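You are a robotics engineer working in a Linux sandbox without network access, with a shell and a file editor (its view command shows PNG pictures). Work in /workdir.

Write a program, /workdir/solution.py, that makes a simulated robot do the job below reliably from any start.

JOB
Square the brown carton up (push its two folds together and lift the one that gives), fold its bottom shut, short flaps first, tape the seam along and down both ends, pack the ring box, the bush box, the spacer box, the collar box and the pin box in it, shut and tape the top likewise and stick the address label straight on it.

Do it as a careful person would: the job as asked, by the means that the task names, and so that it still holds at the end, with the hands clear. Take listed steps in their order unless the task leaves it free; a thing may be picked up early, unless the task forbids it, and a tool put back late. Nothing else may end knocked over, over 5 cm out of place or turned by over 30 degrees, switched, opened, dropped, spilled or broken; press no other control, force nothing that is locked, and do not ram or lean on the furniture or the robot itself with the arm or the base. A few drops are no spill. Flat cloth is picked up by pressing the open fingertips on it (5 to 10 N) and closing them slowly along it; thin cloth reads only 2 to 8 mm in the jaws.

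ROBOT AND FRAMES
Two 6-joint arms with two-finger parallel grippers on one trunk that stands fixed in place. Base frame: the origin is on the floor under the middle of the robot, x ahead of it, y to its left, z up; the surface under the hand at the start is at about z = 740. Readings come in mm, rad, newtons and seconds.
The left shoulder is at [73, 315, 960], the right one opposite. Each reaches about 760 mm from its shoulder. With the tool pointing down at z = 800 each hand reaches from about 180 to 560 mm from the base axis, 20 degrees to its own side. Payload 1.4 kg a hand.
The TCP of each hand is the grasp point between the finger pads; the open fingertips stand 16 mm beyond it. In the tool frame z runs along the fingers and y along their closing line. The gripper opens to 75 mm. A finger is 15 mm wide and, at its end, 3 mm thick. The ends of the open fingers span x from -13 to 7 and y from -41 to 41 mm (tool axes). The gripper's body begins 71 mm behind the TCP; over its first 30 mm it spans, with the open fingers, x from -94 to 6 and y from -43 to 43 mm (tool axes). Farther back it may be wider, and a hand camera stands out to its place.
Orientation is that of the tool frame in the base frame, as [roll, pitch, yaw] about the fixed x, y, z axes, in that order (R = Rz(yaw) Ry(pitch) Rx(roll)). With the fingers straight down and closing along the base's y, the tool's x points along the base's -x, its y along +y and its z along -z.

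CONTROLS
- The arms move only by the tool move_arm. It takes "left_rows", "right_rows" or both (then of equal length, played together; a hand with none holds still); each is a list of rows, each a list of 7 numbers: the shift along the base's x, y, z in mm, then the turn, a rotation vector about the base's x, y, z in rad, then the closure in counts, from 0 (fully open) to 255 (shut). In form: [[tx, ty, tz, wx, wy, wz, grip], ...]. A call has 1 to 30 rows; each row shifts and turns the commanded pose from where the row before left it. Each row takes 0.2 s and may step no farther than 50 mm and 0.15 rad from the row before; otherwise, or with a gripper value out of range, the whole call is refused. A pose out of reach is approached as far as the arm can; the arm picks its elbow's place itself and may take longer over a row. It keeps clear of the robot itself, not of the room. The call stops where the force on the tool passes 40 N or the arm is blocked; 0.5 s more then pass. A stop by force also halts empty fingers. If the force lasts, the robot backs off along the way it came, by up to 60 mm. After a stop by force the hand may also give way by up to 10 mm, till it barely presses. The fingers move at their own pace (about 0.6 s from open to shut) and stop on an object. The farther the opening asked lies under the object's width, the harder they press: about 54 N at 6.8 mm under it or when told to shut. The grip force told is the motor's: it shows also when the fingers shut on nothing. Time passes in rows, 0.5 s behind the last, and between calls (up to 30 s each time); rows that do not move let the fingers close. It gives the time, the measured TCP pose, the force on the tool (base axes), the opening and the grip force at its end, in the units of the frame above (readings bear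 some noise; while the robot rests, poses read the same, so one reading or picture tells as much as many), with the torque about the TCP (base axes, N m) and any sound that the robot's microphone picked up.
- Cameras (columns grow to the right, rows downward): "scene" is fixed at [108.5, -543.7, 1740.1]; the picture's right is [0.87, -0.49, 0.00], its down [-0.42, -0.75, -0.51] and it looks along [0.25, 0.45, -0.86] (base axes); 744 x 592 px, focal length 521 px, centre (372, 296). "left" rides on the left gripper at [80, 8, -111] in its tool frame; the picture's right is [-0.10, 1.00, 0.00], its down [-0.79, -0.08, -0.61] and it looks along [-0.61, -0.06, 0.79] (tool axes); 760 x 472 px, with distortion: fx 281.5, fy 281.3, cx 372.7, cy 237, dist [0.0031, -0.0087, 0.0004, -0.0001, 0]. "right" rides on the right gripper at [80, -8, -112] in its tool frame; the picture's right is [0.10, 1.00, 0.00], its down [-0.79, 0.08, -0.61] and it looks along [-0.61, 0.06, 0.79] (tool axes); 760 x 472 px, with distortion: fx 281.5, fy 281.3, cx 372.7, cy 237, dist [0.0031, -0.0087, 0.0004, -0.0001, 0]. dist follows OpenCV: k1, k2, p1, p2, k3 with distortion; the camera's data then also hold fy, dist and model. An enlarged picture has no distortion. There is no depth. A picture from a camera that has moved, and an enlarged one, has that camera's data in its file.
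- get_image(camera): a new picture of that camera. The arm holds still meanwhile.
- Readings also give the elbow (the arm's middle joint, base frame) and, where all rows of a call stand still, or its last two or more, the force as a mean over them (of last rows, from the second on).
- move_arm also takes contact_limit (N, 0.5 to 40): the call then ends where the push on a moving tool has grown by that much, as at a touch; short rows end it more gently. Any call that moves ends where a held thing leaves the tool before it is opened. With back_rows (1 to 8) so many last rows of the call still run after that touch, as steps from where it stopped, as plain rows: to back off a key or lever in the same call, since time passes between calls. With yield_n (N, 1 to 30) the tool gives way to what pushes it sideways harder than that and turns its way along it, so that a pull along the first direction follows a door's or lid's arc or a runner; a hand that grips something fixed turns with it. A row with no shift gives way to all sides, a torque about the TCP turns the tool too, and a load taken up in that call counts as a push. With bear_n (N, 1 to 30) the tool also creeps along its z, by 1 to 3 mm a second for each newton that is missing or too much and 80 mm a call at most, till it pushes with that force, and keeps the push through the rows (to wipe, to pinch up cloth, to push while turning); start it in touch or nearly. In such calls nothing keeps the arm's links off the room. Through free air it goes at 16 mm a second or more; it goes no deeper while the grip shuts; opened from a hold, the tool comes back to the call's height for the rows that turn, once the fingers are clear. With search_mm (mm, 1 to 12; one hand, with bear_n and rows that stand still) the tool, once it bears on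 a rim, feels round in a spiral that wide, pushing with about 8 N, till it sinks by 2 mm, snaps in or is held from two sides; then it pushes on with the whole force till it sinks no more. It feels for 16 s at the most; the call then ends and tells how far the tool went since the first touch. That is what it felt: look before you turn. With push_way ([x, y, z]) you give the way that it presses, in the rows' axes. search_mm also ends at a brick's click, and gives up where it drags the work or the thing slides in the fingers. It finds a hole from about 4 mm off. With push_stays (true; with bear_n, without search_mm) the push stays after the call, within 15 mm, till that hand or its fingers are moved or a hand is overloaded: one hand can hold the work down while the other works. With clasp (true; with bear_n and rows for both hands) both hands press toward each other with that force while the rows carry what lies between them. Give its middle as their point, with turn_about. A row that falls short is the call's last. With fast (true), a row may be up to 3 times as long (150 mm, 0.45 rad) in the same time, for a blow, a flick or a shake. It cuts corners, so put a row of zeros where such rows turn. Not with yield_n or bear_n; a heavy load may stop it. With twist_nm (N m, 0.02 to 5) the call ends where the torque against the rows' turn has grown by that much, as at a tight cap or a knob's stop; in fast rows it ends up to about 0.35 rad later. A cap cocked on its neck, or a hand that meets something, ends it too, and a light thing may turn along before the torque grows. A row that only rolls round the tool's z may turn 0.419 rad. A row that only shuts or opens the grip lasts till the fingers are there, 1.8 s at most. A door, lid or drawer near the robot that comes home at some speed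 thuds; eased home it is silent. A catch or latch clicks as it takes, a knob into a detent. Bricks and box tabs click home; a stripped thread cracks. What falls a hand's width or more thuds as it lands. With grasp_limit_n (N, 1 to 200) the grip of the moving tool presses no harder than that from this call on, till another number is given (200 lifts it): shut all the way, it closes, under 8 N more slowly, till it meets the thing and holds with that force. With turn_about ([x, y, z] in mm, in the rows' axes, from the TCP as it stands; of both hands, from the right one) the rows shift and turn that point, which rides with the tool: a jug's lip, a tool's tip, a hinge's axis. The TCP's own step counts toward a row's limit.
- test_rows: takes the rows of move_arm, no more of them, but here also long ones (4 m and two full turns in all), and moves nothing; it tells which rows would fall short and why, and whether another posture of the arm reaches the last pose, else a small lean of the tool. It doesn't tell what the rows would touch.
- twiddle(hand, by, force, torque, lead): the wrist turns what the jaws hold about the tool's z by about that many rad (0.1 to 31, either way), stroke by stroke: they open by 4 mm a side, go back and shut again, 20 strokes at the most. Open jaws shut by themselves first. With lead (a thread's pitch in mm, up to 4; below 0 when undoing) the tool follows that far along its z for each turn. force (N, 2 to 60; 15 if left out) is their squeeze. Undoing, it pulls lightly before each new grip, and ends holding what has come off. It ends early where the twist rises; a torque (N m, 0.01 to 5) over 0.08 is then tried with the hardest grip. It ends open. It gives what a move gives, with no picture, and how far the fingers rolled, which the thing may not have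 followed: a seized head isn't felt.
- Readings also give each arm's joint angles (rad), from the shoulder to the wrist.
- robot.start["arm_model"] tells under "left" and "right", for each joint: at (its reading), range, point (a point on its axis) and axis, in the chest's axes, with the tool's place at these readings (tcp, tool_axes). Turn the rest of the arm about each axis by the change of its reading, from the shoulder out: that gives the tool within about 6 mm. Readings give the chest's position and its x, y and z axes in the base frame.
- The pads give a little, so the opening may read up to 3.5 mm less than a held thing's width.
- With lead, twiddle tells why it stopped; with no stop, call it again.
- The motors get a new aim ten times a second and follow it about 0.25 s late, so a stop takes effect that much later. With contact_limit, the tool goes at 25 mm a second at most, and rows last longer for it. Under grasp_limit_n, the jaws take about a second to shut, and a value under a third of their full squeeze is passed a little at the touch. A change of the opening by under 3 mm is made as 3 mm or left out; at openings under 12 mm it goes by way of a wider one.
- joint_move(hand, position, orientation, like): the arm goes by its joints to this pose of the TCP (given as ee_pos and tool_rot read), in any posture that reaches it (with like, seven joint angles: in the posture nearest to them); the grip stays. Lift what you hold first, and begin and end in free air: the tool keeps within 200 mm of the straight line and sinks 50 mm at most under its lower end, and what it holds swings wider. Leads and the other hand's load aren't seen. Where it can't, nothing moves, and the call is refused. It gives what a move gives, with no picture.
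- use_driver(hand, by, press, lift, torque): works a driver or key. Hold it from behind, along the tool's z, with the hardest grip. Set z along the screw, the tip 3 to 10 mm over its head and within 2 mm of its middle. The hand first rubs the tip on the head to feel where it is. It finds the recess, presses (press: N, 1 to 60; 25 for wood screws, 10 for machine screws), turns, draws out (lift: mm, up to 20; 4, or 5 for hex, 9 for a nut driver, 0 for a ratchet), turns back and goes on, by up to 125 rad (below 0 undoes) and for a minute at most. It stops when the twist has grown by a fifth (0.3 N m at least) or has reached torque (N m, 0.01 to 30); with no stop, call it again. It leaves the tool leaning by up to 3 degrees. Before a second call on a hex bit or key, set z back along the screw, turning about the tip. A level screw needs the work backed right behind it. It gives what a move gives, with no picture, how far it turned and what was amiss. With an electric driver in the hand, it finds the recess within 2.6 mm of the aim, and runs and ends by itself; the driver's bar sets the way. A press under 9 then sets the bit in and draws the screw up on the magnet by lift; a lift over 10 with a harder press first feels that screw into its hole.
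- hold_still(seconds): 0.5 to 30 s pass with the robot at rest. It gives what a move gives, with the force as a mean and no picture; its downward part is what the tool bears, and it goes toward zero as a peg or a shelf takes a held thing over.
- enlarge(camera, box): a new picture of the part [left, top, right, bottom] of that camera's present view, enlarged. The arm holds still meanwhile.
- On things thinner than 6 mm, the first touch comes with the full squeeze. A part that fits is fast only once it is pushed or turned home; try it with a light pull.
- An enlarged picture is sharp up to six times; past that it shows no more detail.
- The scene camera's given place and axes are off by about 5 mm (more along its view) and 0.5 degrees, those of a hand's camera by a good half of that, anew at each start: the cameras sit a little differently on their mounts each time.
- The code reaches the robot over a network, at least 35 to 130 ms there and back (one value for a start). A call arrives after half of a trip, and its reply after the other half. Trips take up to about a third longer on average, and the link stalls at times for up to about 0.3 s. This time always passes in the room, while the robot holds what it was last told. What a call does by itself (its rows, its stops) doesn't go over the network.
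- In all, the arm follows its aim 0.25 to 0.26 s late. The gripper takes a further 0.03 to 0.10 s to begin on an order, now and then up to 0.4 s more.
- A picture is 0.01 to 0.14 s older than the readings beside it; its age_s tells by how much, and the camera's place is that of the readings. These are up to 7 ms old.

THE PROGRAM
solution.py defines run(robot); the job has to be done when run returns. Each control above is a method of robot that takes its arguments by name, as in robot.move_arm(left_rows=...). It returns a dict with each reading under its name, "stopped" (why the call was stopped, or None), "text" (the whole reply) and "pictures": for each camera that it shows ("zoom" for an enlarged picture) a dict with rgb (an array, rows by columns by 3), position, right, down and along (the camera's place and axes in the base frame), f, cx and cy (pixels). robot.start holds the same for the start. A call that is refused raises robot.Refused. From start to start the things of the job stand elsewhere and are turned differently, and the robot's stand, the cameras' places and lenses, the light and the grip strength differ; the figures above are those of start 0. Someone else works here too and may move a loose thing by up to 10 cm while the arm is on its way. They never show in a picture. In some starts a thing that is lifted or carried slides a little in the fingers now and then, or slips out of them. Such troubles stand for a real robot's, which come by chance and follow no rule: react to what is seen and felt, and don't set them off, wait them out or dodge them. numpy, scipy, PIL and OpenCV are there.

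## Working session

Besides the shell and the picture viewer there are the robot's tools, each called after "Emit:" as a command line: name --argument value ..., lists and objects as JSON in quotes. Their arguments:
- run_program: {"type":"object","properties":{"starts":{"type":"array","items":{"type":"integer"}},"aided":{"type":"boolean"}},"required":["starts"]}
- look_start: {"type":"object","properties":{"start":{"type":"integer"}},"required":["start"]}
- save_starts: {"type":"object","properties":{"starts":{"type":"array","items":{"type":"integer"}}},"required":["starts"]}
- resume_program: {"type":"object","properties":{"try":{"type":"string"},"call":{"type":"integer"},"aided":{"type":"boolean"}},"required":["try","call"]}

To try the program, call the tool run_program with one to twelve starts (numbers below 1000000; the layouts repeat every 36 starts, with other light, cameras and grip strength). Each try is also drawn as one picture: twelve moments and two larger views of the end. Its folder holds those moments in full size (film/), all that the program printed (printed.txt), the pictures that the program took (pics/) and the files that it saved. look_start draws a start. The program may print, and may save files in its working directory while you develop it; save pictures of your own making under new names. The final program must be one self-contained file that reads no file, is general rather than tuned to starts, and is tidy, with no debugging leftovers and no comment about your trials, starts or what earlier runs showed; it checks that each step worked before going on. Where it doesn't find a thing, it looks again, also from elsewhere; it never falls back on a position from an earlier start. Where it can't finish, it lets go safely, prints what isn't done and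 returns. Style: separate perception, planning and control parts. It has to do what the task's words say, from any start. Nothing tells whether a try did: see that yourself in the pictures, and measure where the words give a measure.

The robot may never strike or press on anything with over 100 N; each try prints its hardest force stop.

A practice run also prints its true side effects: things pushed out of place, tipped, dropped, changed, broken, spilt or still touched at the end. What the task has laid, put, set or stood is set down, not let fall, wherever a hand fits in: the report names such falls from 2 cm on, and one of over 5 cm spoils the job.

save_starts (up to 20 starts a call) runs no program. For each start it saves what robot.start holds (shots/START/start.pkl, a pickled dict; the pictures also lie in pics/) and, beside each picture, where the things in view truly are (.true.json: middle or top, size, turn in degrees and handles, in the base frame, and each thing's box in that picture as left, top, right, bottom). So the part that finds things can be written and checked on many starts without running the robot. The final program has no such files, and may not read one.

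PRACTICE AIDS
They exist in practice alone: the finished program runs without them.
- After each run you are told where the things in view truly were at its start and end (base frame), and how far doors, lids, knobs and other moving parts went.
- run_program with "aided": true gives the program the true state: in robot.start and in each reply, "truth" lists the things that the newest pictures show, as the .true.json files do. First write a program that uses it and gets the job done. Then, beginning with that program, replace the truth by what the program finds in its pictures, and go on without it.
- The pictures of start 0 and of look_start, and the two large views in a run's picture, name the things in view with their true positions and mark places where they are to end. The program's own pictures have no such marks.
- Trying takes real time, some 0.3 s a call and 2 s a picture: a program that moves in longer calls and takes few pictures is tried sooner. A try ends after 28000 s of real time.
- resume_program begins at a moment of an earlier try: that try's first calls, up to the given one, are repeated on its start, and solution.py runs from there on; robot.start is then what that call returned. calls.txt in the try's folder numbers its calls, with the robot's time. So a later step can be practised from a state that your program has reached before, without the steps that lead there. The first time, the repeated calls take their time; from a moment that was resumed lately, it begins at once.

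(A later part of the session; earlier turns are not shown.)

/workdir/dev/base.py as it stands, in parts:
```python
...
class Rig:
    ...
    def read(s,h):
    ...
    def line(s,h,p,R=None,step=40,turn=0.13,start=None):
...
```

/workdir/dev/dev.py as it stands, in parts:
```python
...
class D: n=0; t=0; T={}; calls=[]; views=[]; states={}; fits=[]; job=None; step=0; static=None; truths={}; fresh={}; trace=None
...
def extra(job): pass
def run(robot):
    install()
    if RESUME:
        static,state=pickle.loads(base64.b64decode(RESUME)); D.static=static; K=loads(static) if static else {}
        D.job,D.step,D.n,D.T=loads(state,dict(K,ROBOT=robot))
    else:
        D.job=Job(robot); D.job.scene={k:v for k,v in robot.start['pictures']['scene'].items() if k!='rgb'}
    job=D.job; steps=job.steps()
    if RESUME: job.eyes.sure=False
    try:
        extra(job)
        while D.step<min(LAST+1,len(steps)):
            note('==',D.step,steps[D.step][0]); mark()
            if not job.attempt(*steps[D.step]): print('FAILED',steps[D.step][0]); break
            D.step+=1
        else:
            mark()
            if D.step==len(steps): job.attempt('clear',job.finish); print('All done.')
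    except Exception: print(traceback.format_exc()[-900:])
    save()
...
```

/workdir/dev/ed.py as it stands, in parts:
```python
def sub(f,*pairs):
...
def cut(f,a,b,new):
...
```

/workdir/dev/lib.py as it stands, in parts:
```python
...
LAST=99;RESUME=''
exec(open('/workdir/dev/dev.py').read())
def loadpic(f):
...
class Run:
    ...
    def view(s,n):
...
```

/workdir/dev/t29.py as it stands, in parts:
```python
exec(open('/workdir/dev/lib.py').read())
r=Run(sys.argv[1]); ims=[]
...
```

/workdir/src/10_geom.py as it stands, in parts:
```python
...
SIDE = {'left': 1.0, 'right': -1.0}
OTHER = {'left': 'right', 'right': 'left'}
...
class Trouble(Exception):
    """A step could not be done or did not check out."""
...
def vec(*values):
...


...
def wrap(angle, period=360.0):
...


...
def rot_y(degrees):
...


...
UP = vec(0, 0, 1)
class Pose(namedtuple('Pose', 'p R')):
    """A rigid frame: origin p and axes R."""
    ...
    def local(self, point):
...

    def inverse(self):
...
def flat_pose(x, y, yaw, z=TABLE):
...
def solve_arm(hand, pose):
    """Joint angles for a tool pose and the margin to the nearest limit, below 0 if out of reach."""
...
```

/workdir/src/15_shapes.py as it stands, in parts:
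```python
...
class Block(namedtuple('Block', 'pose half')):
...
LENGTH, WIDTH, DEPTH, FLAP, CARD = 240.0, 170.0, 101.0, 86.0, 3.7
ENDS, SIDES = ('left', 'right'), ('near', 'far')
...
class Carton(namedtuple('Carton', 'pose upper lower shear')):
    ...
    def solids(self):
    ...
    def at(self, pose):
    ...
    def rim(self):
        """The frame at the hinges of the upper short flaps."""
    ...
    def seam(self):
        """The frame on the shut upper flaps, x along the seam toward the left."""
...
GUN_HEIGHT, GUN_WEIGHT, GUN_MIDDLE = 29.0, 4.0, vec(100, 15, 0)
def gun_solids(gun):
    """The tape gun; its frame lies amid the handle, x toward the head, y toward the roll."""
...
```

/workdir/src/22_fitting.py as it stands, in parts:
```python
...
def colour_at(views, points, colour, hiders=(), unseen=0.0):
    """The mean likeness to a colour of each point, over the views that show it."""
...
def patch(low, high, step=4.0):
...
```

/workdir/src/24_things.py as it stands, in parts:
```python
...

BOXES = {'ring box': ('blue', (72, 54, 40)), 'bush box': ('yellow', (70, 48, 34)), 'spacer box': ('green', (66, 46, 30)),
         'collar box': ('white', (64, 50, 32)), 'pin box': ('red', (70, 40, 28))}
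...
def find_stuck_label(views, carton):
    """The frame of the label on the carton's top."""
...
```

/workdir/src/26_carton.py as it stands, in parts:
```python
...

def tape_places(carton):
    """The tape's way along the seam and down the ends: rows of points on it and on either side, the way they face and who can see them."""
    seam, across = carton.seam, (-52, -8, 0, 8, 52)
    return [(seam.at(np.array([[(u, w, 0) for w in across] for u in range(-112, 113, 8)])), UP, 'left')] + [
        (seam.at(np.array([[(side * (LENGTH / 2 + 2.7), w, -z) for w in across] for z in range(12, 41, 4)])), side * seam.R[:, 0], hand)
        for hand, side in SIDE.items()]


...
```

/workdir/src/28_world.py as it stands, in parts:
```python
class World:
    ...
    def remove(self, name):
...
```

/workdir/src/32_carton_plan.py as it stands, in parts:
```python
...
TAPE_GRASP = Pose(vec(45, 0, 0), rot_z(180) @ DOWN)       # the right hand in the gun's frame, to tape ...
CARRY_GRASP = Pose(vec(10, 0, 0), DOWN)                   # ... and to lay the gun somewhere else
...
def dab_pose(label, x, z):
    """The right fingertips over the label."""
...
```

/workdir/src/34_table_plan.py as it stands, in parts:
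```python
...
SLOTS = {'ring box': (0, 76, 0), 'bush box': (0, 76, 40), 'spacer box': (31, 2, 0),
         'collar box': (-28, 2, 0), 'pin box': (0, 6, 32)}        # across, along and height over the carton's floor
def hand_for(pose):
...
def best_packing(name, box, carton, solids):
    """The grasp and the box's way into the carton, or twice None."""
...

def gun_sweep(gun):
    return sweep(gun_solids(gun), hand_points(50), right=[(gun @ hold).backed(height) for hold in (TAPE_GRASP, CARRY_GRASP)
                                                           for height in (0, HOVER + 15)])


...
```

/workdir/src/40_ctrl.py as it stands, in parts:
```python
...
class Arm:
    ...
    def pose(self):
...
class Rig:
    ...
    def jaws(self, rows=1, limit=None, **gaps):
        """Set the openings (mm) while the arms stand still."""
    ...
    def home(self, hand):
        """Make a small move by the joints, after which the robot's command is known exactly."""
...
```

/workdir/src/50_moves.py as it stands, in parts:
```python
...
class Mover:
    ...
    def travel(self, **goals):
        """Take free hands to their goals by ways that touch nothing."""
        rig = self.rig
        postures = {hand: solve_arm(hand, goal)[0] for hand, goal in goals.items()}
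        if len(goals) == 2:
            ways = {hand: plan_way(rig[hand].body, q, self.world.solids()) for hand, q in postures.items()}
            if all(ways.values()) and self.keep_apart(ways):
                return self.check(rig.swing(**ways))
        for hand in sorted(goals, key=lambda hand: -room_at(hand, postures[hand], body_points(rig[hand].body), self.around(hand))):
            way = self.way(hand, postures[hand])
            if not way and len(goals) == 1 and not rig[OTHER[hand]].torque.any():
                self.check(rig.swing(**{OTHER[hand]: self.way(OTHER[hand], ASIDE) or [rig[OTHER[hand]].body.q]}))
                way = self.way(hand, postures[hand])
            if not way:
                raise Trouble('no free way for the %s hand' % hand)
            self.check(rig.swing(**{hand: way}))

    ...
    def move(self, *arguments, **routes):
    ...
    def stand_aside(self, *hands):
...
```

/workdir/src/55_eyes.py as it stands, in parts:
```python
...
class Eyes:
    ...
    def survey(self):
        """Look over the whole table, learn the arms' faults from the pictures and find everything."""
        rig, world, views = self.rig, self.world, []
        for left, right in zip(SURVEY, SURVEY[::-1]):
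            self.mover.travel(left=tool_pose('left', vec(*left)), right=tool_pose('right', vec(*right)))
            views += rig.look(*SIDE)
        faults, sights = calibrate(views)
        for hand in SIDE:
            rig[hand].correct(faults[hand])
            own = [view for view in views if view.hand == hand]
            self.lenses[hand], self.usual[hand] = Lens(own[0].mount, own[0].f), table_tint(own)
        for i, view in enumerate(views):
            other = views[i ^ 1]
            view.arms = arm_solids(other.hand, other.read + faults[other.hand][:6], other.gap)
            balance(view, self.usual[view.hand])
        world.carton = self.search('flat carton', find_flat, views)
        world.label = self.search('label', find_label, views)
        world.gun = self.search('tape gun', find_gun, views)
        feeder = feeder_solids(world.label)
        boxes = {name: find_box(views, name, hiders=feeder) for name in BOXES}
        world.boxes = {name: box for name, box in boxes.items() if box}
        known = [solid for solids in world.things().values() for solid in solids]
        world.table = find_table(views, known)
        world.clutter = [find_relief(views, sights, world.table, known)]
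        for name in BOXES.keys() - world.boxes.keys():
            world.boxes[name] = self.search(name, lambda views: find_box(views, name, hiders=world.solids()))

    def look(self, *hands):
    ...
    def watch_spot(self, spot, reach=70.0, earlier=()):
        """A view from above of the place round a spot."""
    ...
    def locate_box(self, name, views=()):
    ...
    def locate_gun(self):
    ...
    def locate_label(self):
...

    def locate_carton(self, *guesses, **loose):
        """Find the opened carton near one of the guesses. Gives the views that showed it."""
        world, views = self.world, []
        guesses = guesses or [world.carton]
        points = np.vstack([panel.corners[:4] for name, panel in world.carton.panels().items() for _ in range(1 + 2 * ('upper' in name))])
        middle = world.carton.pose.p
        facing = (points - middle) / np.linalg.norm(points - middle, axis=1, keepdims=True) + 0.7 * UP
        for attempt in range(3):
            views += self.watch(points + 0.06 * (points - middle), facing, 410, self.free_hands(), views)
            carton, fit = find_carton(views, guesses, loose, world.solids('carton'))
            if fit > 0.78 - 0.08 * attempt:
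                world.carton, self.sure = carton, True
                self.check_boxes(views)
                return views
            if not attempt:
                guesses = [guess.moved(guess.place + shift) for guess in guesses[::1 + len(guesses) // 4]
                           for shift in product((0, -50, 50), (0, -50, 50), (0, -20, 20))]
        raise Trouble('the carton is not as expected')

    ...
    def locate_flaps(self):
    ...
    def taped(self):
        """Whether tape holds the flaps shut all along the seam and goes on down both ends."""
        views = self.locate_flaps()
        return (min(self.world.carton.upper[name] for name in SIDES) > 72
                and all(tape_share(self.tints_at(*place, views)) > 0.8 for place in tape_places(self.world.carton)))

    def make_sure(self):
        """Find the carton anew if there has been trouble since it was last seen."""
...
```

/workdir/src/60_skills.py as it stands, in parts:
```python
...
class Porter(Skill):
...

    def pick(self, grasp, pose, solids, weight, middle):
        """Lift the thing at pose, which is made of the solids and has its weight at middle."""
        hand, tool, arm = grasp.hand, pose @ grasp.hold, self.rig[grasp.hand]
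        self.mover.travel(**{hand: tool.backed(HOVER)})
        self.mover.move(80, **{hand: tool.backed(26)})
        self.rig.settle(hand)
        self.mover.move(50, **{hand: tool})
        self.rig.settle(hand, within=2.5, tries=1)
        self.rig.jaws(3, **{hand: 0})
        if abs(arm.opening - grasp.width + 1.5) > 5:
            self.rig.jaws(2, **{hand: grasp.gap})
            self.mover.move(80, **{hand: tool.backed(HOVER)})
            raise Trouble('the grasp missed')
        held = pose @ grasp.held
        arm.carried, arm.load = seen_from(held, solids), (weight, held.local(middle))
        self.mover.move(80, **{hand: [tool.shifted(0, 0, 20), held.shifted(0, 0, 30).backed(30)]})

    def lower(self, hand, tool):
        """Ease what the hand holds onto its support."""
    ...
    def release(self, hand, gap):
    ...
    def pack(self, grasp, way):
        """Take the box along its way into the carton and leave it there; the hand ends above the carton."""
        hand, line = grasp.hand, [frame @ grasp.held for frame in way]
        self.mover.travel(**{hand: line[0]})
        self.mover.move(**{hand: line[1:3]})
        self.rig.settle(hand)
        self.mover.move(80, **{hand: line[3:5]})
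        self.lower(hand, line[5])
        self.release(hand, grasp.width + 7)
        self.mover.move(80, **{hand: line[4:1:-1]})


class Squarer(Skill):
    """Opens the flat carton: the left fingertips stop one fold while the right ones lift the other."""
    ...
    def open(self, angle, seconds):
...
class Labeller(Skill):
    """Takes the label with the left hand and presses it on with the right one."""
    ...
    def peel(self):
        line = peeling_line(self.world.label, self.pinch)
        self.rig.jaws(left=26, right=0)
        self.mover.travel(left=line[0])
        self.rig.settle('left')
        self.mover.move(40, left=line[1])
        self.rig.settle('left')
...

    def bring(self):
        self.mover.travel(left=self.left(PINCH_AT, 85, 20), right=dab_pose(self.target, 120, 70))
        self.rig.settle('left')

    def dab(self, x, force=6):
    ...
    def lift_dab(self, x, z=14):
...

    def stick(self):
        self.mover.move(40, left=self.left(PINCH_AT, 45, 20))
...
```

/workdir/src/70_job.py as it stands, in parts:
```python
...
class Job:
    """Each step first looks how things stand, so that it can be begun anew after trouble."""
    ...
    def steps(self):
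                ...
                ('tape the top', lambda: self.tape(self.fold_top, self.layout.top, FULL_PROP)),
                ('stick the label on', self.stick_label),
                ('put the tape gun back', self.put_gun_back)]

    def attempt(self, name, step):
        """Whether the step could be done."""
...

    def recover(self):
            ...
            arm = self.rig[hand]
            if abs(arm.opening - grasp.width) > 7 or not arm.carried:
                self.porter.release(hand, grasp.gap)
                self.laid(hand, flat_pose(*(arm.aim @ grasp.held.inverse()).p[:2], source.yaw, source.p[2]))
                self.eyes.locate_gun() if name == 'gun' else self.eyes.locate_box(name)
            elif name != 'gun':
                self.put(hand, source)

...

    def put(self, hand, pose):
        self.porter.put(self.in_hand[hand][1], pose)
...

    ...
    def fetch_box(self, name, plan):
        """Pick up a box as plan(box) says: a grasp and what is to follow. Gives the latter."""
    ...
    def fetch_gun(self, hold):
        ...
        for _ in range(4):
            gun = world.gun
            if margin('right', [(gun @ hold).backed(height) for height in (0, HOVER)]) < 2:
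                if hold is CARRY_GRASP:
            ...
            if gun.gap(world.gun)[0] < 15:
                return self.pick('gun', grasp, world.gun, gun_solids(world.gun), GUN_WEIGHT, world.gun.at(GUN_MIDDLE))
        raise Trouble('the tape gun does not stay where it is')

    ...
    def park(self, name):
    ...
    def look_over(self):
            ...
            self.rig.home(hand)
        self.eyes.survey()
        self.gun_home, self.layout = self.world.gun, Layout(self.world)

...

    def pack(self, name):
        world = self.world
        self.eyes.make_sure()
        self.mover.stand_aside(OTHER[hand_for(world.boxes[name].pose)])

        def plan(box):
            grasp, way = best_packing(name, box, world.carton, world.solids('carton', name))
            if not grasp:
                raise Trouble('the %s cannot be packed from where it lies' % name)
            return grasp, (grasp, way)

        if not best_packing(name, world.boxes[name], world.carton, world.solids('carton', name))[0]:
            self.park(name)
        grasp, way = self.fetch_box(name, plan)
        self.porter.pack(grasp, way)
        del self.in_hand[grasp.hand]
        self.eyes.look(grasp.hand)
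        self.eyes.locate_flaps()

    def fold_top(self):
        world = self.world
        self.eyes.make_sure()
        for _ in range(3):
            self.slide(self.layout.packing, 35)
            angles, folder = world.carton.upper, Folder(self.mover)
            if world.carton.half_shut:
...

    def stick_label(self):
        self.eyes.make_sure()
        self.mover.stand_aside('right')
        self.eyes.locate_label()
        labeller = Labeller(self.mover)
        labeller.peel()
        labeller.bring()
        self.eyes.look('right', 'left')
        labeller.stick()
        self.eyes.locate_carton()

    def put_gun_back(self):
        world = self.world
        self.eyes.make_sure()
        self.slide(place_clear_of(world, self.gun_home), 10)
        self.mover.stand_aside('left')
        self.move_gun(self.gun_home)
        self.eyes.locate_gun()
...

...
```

View /workdir/view/a.png

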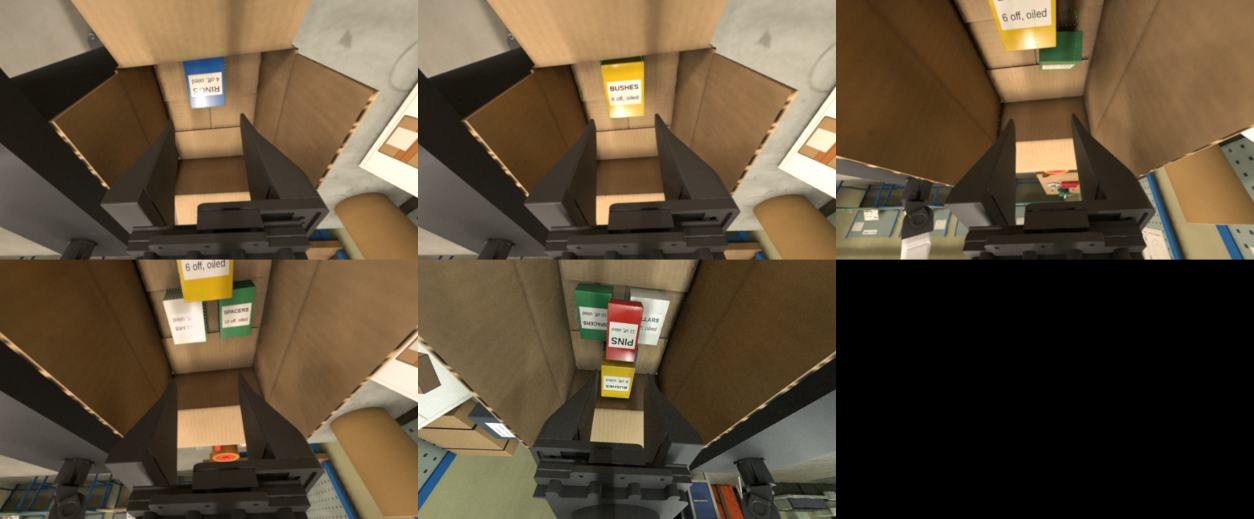

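```bash
cd /workdir && python3 - <<'E'
exec(open('dev/ed.py').read())
sub('26','''def tape_places(carton):''','''def shows_in(views, carton, name):
    """Whether the views show the colour of the named box within the carton."""
    inside = carton.rim.at(np.vstack([patch((-70, -105), (70, 105), 6) + z * UP for z in (-55, -25)]))
    return np.count_nonzero(colour_at(views, inside, BOXES[name][0], carton.solids()) > 0.4) > 12


def tape_places(carton):''')
sub('55','''    def locate_carton(self, *guesses, **loose):''','''    def label_left_behind(self):
        """Whether the left hand, just off the feeder, still sees the label on it."""
        return colour_at(self.look('left'), self.world.label.at(patch((-20, -30), (50, 30))), 'white').mean() > 0.5

    def stuck_label(self):
        """The label's frame on the carton, or None."""
        views = self.locate_carton()
        carton = self.world.carton
        return find_stuck_label(views, carton) or find_stuck_label(self.watch_spot(carton.seam.p, 90, views), carton)

    def locate_carton(self, *guesses, **loose):''',
"for name in SIDES) > 72","for name in SIDES) > 62")
sub('60','''        self.lower(hand, line[5])
        self.release(hand, grasp.width + 7)
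''','''        self.lower(hand, line[5])
        if not self.holds(grasp) or self.rig[hand].pose.p[2] > line[5].p[2] + 14:
            self.mover.move(80, **{hand: line[4::-1]})
            raise Trouble('the box does not go into its place')
        self.release(hand, grasp.width + 7)
''','''        if abs(arm.opening - grasp.width + 1.5) > 5:
''','''        if not self.holds(grasp):
''','''    def pick(self, grasp, pose,''','''    def holds(self, grasp):
        return abs(self.rig[grasp.hand].opening - grasp.width + 1.5) < 5

    def pick(self, grasp, pose,''',
'''    def stick(self):''','''    def press_down(self):
        self.rig.jaws(right=0)
        self.mover.travel(right=dab_pose(self.target, 40, 50))
        for x in (40, 0, -40):
            self.dab(x)
            self.lift_dab(x, 20)
        self.lift_dab(-40, 50)

    def stick(self):''',
'''    def bring(self):
        self.mover.travel(''','''    def bring(self):
        self.rig.jaws(right=0)
        self.mover.travel(''',"self.rig.jaws(left=26, right=0)","self.rig.jaws(left=26)")
sub('50','''        rig = self.rig
        postures = {hand: solve_arm(hand, goal)[0]''','''        rig = self.rig
        for hand in goals:
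            if not rig[hand].homed:
                rig.home(hand)
        postures = {hand: solve_arm(hand, goal)[0]''')
sub('70','''        for hand in SIDE:
            self.rig.home(hand)
        self.eyes.survey()''','''        self.eyes.survey()''',
'''            if abs(arm.opening - grasp.width) > 7 or not arm.carried:
''','''            if not self.porter.holds(grasp) or not arm.carried:
''',
'''                self.eyes.locate_gun() if name == 'gun' else self.eyes.locate_box(name)
''','''                self.eyes.locate_gun() if name == 'gun' else self.find_stray(name)
''',
'''    def put(self, hand, pose):''','''    def find_stray(self, name):
        """Find a box that has gone astray, on the table or in the carton."""
        world = self.world
        try:
            self.eyes.locate_box(name)
            if np.all(np.abs(world.carton.pose.local(world.boxes[name].pose.p)) < vec(WIDTH, LENGTH, DEPTH) / 2):
                world.remove(name)
        except Trouble:
            if not shows_in(self.eyes.watch_spot(world.carton.rim.p), world.carton, name):
                raise
            world.remove(name)

    def put(self, hand, pose):''',
'''                return self.pick('gun', grasp, world.gun, gun_solids(world.gun), GUN_WEIGHT, world.gun.at(GUN_MIDDLE))''','''                gun = world.gun
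                return self.pick('gun', grasp, gun, gun_solids(gun) + drooped_head(gun @ hold, gun), GUN_WEIGHT, gun.at(GUN_MIDDLE))''',
"                ('stick the label on', self.stick_label),\n                ('put the tape gun back', self.put_gun_back)]","                ('stick the label on', self.stick_label)]")
cut('70','    def pack(self, name):','    def fold_top','''    def pack(self, name):
        world = self.world
        self.eyes.make_sure()
        if name not in world.boxes:
            return
        self.mover.stand_aside(OTHER[hand_for(world.boxes[name].pose)])

        def plan(box):
            grasp, way = best_packing(name, box, world.carton, world.solids('carton', name))
            if not grasp:
                raise Trouble('the %s cannot be packed from where it lies' % name)
            return grasp, (grasp, way)

        if not best_packing(name, world.boxes[name], world.carton, world.solids('carton', name))[0]:
            self.park(name)
        grasp, way = self.fetch_box(name, plan)
        self.porter.pack(grasp, way)
        _, _, source = self.in_hand.pop(grasp.hand)
        views = self.eyes.look(grasp.hand) + self.eyes.locate_flaps()
        if not shows_in(views, world.carton, name):
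            world.boxes[name] = Block(source, vec(*BOXES[name][1]) / 2)
            self.find_stray(name)
            raise Trouble('the %s did not show in the carton' % name)

''')
cut('70','    def stick_label(self):','    def put_gun_back','''    def stick_label(self):
        eyes, left = self.eyes, self.rig['left']
        if not eyes.sure and not left.carried and eyes.stuck_label():
            self.mover.stand_aside('left')
            Labeller(self.mover).press_down()
        else:
            eyes.make_sure()
            if not left.carried:
                self.take_label()
            labeller = Labeller(self.mover)
            labeller.bring()
            labeller.stick()
        label = eyes.stuck_label()
        if not label or abs(wrap(label.yaw - self.world.carton.seam.yaw, 180)) > 10:
            raise Trouble('the label is not straight on the carton')

''')
sub('70','''    def stick_label(self):''','''    def take_label(self):
        self.mover.stand_aside('right')
        self.eyes.locate_label()
        Labeller(self.mover).peel()
        if self.eyes.label_left_behind():
            self.porter.release('left', 26)
            raise Trouble('the label stayed on its feeder')

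    def stick_label(self):''')
cut('70','def run(robot):',None,'''def run(robot):
    job = Job(robot)
    steps = job.steps()
    while steps and job.attempt(*steps[0]):
        steps.pop(0)
    undone = [name for name, _ in steps] + [name for name, step in job.closing_steps() if not job.attempt(name, step)]
    print('Not done: ' + '; '.join(undone) if undone else 'All done.')
''')
sub('70','''    def attempt(self, name, step):''','''    def closing_steps(self):
        """What is done at the end even if the job could not be finished."""
        return [('put the tape gun back', self.put_gun_back)] * bool(self.layout) + [('take the hands clear', self.finish)]

    def attempt(self, name, step):''')
sub('34','''def gun_sweep(gun):''','''def drooped_head(tool, gun):
    """Where the gun's head would come to if it turned a little between the pads."""
    return gun_solids(tool @ Pose(np.zeros(3), rot_y(10 * np.sign(tool.R[:, 1] @ gun.R[:, 1]))) @ tool.inverse() @ gun)[2:3]


def gun_sweep(gun):''')
sub('dev/dev.py',"job=D.job; steps=job.steps()\n","job=D.job; steps=job.steps()+[('gun back',job.put_gun_back)]\n")
exec(open('dev/lib.py').read())
g=flat_pose(400,-400,-90,769)
print([drooped_head(g@h,g)[0].pose.p-gun_solids(g)[2].pose.p for h in (TAPE_GRASP,CARRY_GRASP)])
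r=Run('082_start1'); ns=sorted(r.meta)
for n,T in r.truths.items():
    if 470<n<530 and 'spacer box' in T: t=T['spacer box']; print(n,t['centre'],t['yaw'],t['tilt'])
for name,n in zip(SLOTS,(427,457,487,516,558)):
    c=r.job(n+8).world.carton; V=[r.view(k) for k in ns if n<=k<n+8]; print(name,[shows_in(V,c,x) for x in SLOTS])
E
grep -n "def place_clear_of" -A16 src/34*
```

```text
[array([  0. ,   2.9, -33. ]), array([  0. ,   3.4, -39.1])]
487 [459.0, 1.0, 777.0] -5.0 42
490 [459.0, 1.0, 777.0] -5.0 42
491 [459.0, 1.0, 777.0] -5.0 42
496 [459.0, 1.0, 777.0] -5.0 42
516 [468.0, 1.0, 759.0] 1.0 0
519 [468.0, 1.0, 759.0] 1.0 0
520 [468.0, 1.0, 759.0] 1.0 0
525 [468.0, 1.0, 759.0] 1.0 0
ring box [np.True_, np.False_, np.False_, np.True_, np.False_]
bush box [np.False_, np.True_, np.False_, np.True_, np.False_]
spacer box [np.False_, np.True_, np.True_, np.True_, np.False_]
collar box [np.False_, np.True_, np.True_, np.True_, np.False_]
pin box [np.False_, np.True_, np.True_, np.True_, np.True_]
152:def place_clear_of(world, gun):
153-    """The nearest place for the carton that leaves room to lay the gun down."""
154-    carton, solids = world.carton, world.solids('carton')
155-    needed = sweep(gun_solids(gun), hand_points(50), right=[(gun @ CARRY_GRASP).backed(height) for height in (0, HOVER)]).points
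156-
157-    def room(place):
158-        least = clearance(needed, carton.moved(place).solids())
159-        if least < 0 or norm(place - carton.place) < 1:
160-            return least
161-        return min(least, carry_sweep(carton, slide_path(carton, place), solids).room(solids))
162-
163-    steps = product((-20, 0, 20), (0, 30, 50, 70, 90), (0, -10, -20))
164-    return best_of([(norm(step) / 12, carton.place + step) for step in steps], room, 18)[0]
165-
166-
167-def low_points(sweeps):
168-    """The sweeps' points near the table, thinned out."""
```

```bash
cd /workdir && wc -l src/*.py && cat src/70_job.py
```

```text
   205 src/10_geom.py
   253 src/15_shapes.py
   182 src/20_views.py
   214 src/22_fitting.py
   175 src/24_things.py
   136 src/26_carton.py
    30 src/28_world.py
   143 src/30_plan.py
   282 src/32_carton_plan.py
   222 src/34_table_plan.py
   259 src/40_ctrl.py
   119 src/50_moves.py
   179 src/55_eyes.py
   425 src/60_skills.py
   339 src/70_job.py
  3163 total


# =============================================================================
# The job, step by step
# =============================================================================

ATTEMPTS = 4
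BOX_WEIGHT = 2.5


class Job:
    """Each step first looks how things stand, so that it can be begun anew after trouble."""

    def __init__(self, robot):
        self.rig, self.world = Rig(robot), World()
        self.mover = Mover(self.rig, self.world)
        self.eyes, self.porter = Eyes(self.mover), Porter(self.mover)
        self.layout = self.gun_home = None
        self.in_hand = {}       # by hand: the name of the thing, its grasp and where it was taken from

    def steps(self):
        return [('look over the table', self.look_over),
                ('make room', self.make_room),
                ('square the carton up', self.square_up),
                ('fold the bottom shut', self.fold_bottom),
                ('tape the bottom', lambda: self.tape(self.fold_bottom, self.layout.bottom, EMPTY_PROP)),
                ('turn the carton over', self.turn_over),
                *[('pack the ' + name, lambda name=name: self.pack(name)) for name in SLOTS],
                ('fold the top shut', self.fold_top),
                ('tape the top', lambda: self.tape(self.fold_top, self.layout.top, FULL_PROP)),
                ('stick the label on', self.stick_label)]

    def closing_steps(self):
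        """What is done at the end even if the job could not be finished."""
        return [('put the tape gun back', self.put_gun_back)] * bool(self.layout) + [('take the hands clear', self.finish)]

    def attempt(self, name, step):
        """Whether the step could be done."""
        for count in range(ATTEMPTS):
            try:
                if count:
                    self.recover()
                step()
                return True
            except (Trouble, self.rig.robot.Refused) as trouble:
                print('%s: %s' % (name, trouble))
        return False

    def recover(self):
        """Get the hands free after trouble: find what has slipped from them and set down what has not."""
        self.eyes.sure = False
        self.mover.recover()
        for hand, (name, grasp, source) in list(self.in_hand.items()):
            arm = self.rig[hand]
            if not self.porter.holds(grasp) or not arm.carried:
                self.porter.release(hand, grasp.gap)
                self.laid(hand, flat_pose(*(arm.aim @ grasp.held.inverse()).p[:2], source.yaw, source.p[2]))
                self.eyes.locate_gun() if name == 'gun' else self.find_stray(name)
            elif name != 'gun':
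                self.put(hand, source)

    # ------------------------------------------------------------------------- boxes and gun

    def laid(self, hand, pose):
        """Note that the thing from the hand now lies at pose."""
        name = self.in_hand.pop(hand)[0]
        if name == 'gun':
            self.world.gun = pose
        else:
            self.world.boxes[name] = Block(pose, vec(*BOXES[name][1]) / 2)

    def find_stray(self, name):
        """Find a box that has gone astray, on the table or in the carton."""
        world = self.world
        try:
            self.eyes.locate_box(name)
            if np.all(np.abs(world.carton.pose.local(world.boxes[name].pose.p)) < vec(WIDTH, LENGTH, DEPTH) / 2):
                world.remove(name)
        except Trouble:
            if not shows_in(self.eyes.watch_spot(world.carton.rim.p), world.carton, name):
                raise
            world.remove(name)

    def put(self, hand, pose):
        self.porter.put(self.in_hand[hand][1], pose)
        self.laid(hand, pose)

    def pick(self, name, grasp, pose, solids, weight, middle):
        try:
            self.porter.pick(grasp, pose, solids, weight, middle)
        finally:
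            if self.rig[grasp.hand].carried:
                self.in_hand[grasp.hand] = (name, grasp, pose)
                self.world.remove(name)

    def fetch_box(self, name, plan):
        """Pick up a box as plan(box) says: a grasp and what is to follow. Gives the latter."""
        world = self.world
        for _ in range(4):
            box = world.boxes[name]
            grasp, sequel = plan(box)
            self.porter.hover(grasp, box.pose)
            self.eyes.locate_box(name, self.eyes.look(grasp.hand))
            distance, angle = box.pose.gap(world.boxes[name].pose)
            if distance < 8 and angle < 10:
                box = world.boxes[name]
                self.pick(name, grasp, box.pose, [box], BOX_WEIGHT, box.pose.p)
                return sequel
        raise Trouble('the %s does not stay where it is' % name)

    def fetch_gun(self, hold):
        world, grasp = self.world, gun_grasp(hold)
        if 'right' in self.in_hand:
            if self.in_hand['right'][1].hold is hold:
                return
            self.put('right', self.layout.gun_rest)
        for _ in range(4):
            gun = world.gun
            if margin('right', [(gun @ hold).backed(height) for height in (0, HOVER)]) < 2:
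                if hold is CARRY_GRASP:
                    raise Trouble('the tape gun is out of reach')
                self.move_gun(self.layout.gun_rest)
                continue
            self.porter.hover(grasp, gun)
            self.eyes.locate_gun()
            if gun.gap(world.gun)[0] < 15:
                gun = world.gun
                return self.pick('gun', grasp, gun, gun_solids(gun) + drooped_head(gun @ hold, gun), GUN_WEIGHT, gun.at(GUN_MIDDLE))
        raise Trouble('the tape gun does not stay where it is')

    def move_gun(self, goal):
        self.fetch_gun(CARRY_GRASP)
        self.put('right', goal)

    def park(self, name):
        def plan(box):
            solids = self.world.solids(name)
            grasp, room = best_grasp(box, solids)
            if room < -8:
                raise Trouble('there is no way to grasp the ' + name)
            return grasp, (grasp.hand, best_parking(box, grasp, self.world.table, solids, self.layout.busy))

        self.put(*self.fetch_box(name, plan))

    def clear_boxes(self):
        """Park the boxes that lie in the way or could not be packed from where they lie, the freest first."""
        world = self.world
        for _ in range(2 * len(BOXES)):
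            names = [name for name in world.boxes if self.layout.misplaced(name, world)]
            if not names:
                break
            self.park(max(names, key=lambda name: best_grasp(world.boxes[name], world.solids(name))[1]))

    # ------------------------------------------------------------------------- the steps

    def look_over(self):
        self.eyes.survey()
        self.gun_home, self.layout = self.world.gun, Layout(self.world)

    def make_room(self):
        self.clear_boxes()
        if not self.world.gun or self.world.gun.gap(self.layout.gun_rest)[0] > 30:
            self.move_gun(self.layout.gun_rest)

    def square_up(self):
        world, goal = self.world, flat_pose(*self.layout.squaring)
        if world.carton.shear < -80:
            Squarer(self.mover).hover()
        for _ in range(8):
            self.eyes.locate_lying()
            self.clear_boxes()
            squarer, short = Squarer(self.mover), -world.carton.shear
            distance, angle = squarer.flat.gap(goal)
            if short < 3.5:
                return
            if short < 80:
                squarer.open(90 - short, min(7.0, 0.4 * short))
            elif distance < 14 and angle < 5:
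                squarer.open(FLAT, 7.0)
            else:
                squarer.drag(drag_path(squarer.flat, goal, world.solids('carton')))
        raise Trouble('the carton does not stay square')

    def tumble(self, place):
        """Give the carton a quarter turn forward."""
        before = self.world.carton
        self.clear_boxes()
        self.mover.carry(tumble_path(before, place))
        self.eyes.locate_carton(self.world.carton, before, shear=3)
        if self.world.carton.pose.R[:, 2] @ before.pose.R[:, 2] > 0.7:
            raise Trouble('the carton did not turn')

    def slide(self, place, within=16.0):
        """Bring the carton to a place unless it is there."""
        for _ in range(3):
            if norm((self.world.carton.place - place) * (1, 1, 3)) < within:
                break
            self.clear_boxes()
            self.mover.carry(slide_path(self.world.carton, place))
            self.eyes.locate_carton()

    def fold_bottom(self):
        world = self.world
        self.eyes.make_sure()
        if world.carton.pose.R[2, 2] < 0.7:
            self.tumble(self.layout.folding)
        for _ in range(5):
            self.slide(self.layout.folding, 35)
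            angles, folder = world.carton.upper, Folder(self.mover)
            risen = [hand for hand in SIDE if angles[hand] < 80 and angles['near'] < 20]
            if risen:
                folder.crease_shorts(SIDE)
            elif not world.carton.half_shut:
                folder.crease_longs()
            else:
                return
            self.eyes.locate_flaps()
        raise Trouble('the flaps do not stay folded')

    def tape(self, fold, place, prop_force):
        """Tape the upper seam at the place; fold is the step that leaves its flaps half shut."""
        world = self.world
        if 'right' in self.in_hand:
            self.put('right', self.layout.gun_rest)
        if self.eyes.sure or not self.eyes.taped():
            if not world.carton.half_shut:
                fold()
            self.slide(place)
            self.fetch_gun(TAPE_GRASP)
            Taper(self.eyes, prop_force).tape()
            self.put('right', self.layout.gun_rest)
            if not self.eyes.taped():
                raise Trouble('the tape is not whole')
        world.carton = world.carton.bent(**SHUT_FLAPS)

    def turn_over(self):
        world = self.world
        self.eyes.make_sure()
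        if world.carton.upper['near'] > 60:
            if world.carton.pose.R[2, 2] > 0.7:
                self.tumble(self.layout.tipping)
            if world.carton.pose.R[2, 2] > -0.7:
                self.tumble(self.layout.packing)
            world.carton = world.carton.inverted()
        self.slide(self.layout.packing, 30)
        for _ in range(3):
            upright = [hand for hand in SIDE if world.carton.upper[hand] > -48]
            if not upright:
                return
            Folder(self.mover).spread(upright)
            self.eyes.locate_flaps()
        raise Trouble('the short flaps do not stay spread')

    def pack(self, name):
        world = self.world
        self.eyes.make_sure()
        if name not in world.boxes:
            return
        self.mover.stand_aside(OTHER[hand_for(world.boxes[name].pose)])

        def plan(box):
            grasp, way = best_packing(name, box, world.carton, world.solids('carton', name))
            if not grasp:
                raise Trouble('the %s cannot be packed from where it lies' % name)
            return grasp, (grasp, way)

        if not best_packing(name, world.boxes[name], world.carton, world.solids('carton', name))[0]:
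            self.park(name)
        grasp, way = self.fetch_box(name, plan)
        self.porter.pack(grasp, way)
        _, _, source = self.in_hand.pop(grasp.hand)
        views = self.eyes.look(grasp.hand) + self.eyes.locate_flaps()
        if not shows_in(views, world.carton, name):
            world.boxes[name] = Block(source, vec(*BOXES[name][1]) / 2)
            self.find_stray(name)
            raise Trouble('the %s did not show in the carton' % name)

    def fold_top(self):
        world = self.world
        self.eyes.make_sure()
        for _ in range(3):
            self.slide(self.layout.packing, 35)
            angles, folder = world.carton.upper, Folder(self.mover)
            if world.carton.half_shut:
                return
            folder.shut_over_goods() if max(angles['near'], angles['far']) < 20 else folder.crease_longs()
            self.eyes.locate_flaps()
        raise Trouble('the flaps do not stay folded')

    def take_label(self):
        self.mover.stand_aside('right')
        self.eyes.locate_label()
        Labeller(self.mover).peel()
        if self.eyes.label_left_behind():
            self.porter.release('left', 26)
            raise Trouble('the label stayed on its feeder')

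    def stick_label(self):
        eyes, left = self.eyes, self.rig['left']
        if not eyes.sure and not left.carried and eyes.stuck_label():
            self.mover.stand_aside('left')
            Labeller(self.mover).press_down()
        else:
            eyes.make_sure()
            if not left.carried:
                self.take_label()
            labeller = Labeller(self.mover)
            labeller.bring()
            labeller.stick()
        label = eyes.stuck_label()
        if not label or abs(wrap(label.yaw - self.world.carton.seam.yaw, 180)) > 10:
            raise Trouble('the label is not straight on the carton')

    def put_gun_back(self):
        world = self.world
        self.eyes.make_sure()
        self.slide(place_clear_of(world, self.gun_home), 10)
        self.mover.stand_aside('left')
        self.move_gun(self.gun_home)
        self.eyes.locate_gun()
        distance, angle = world.gun.gap(self.gun_home)
        if distance > 20 or angle > 12:
            raise Trouble('the tape gun is not in its place')

    def finish(self):
        """Set down what the hands hold and take them clear."""
        self.recover()
        if 'right' in self.in_hand:
            self.put('right', self.layout.gun_rest)
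        self.mover.stand_aside(*SIDE)


def run(robot):
    job = Job(robot)
    steps = job.steps()
    while steps and job.attempt(*steps[0]):
        steps.pop(0)
    undone = [name for name, _ in steps] + [name for name, step in job.closing_steps() if not job.attempt(name, step)]
    print('Not done: ' + '; '.join(undone) if undone else 'All done.')
```

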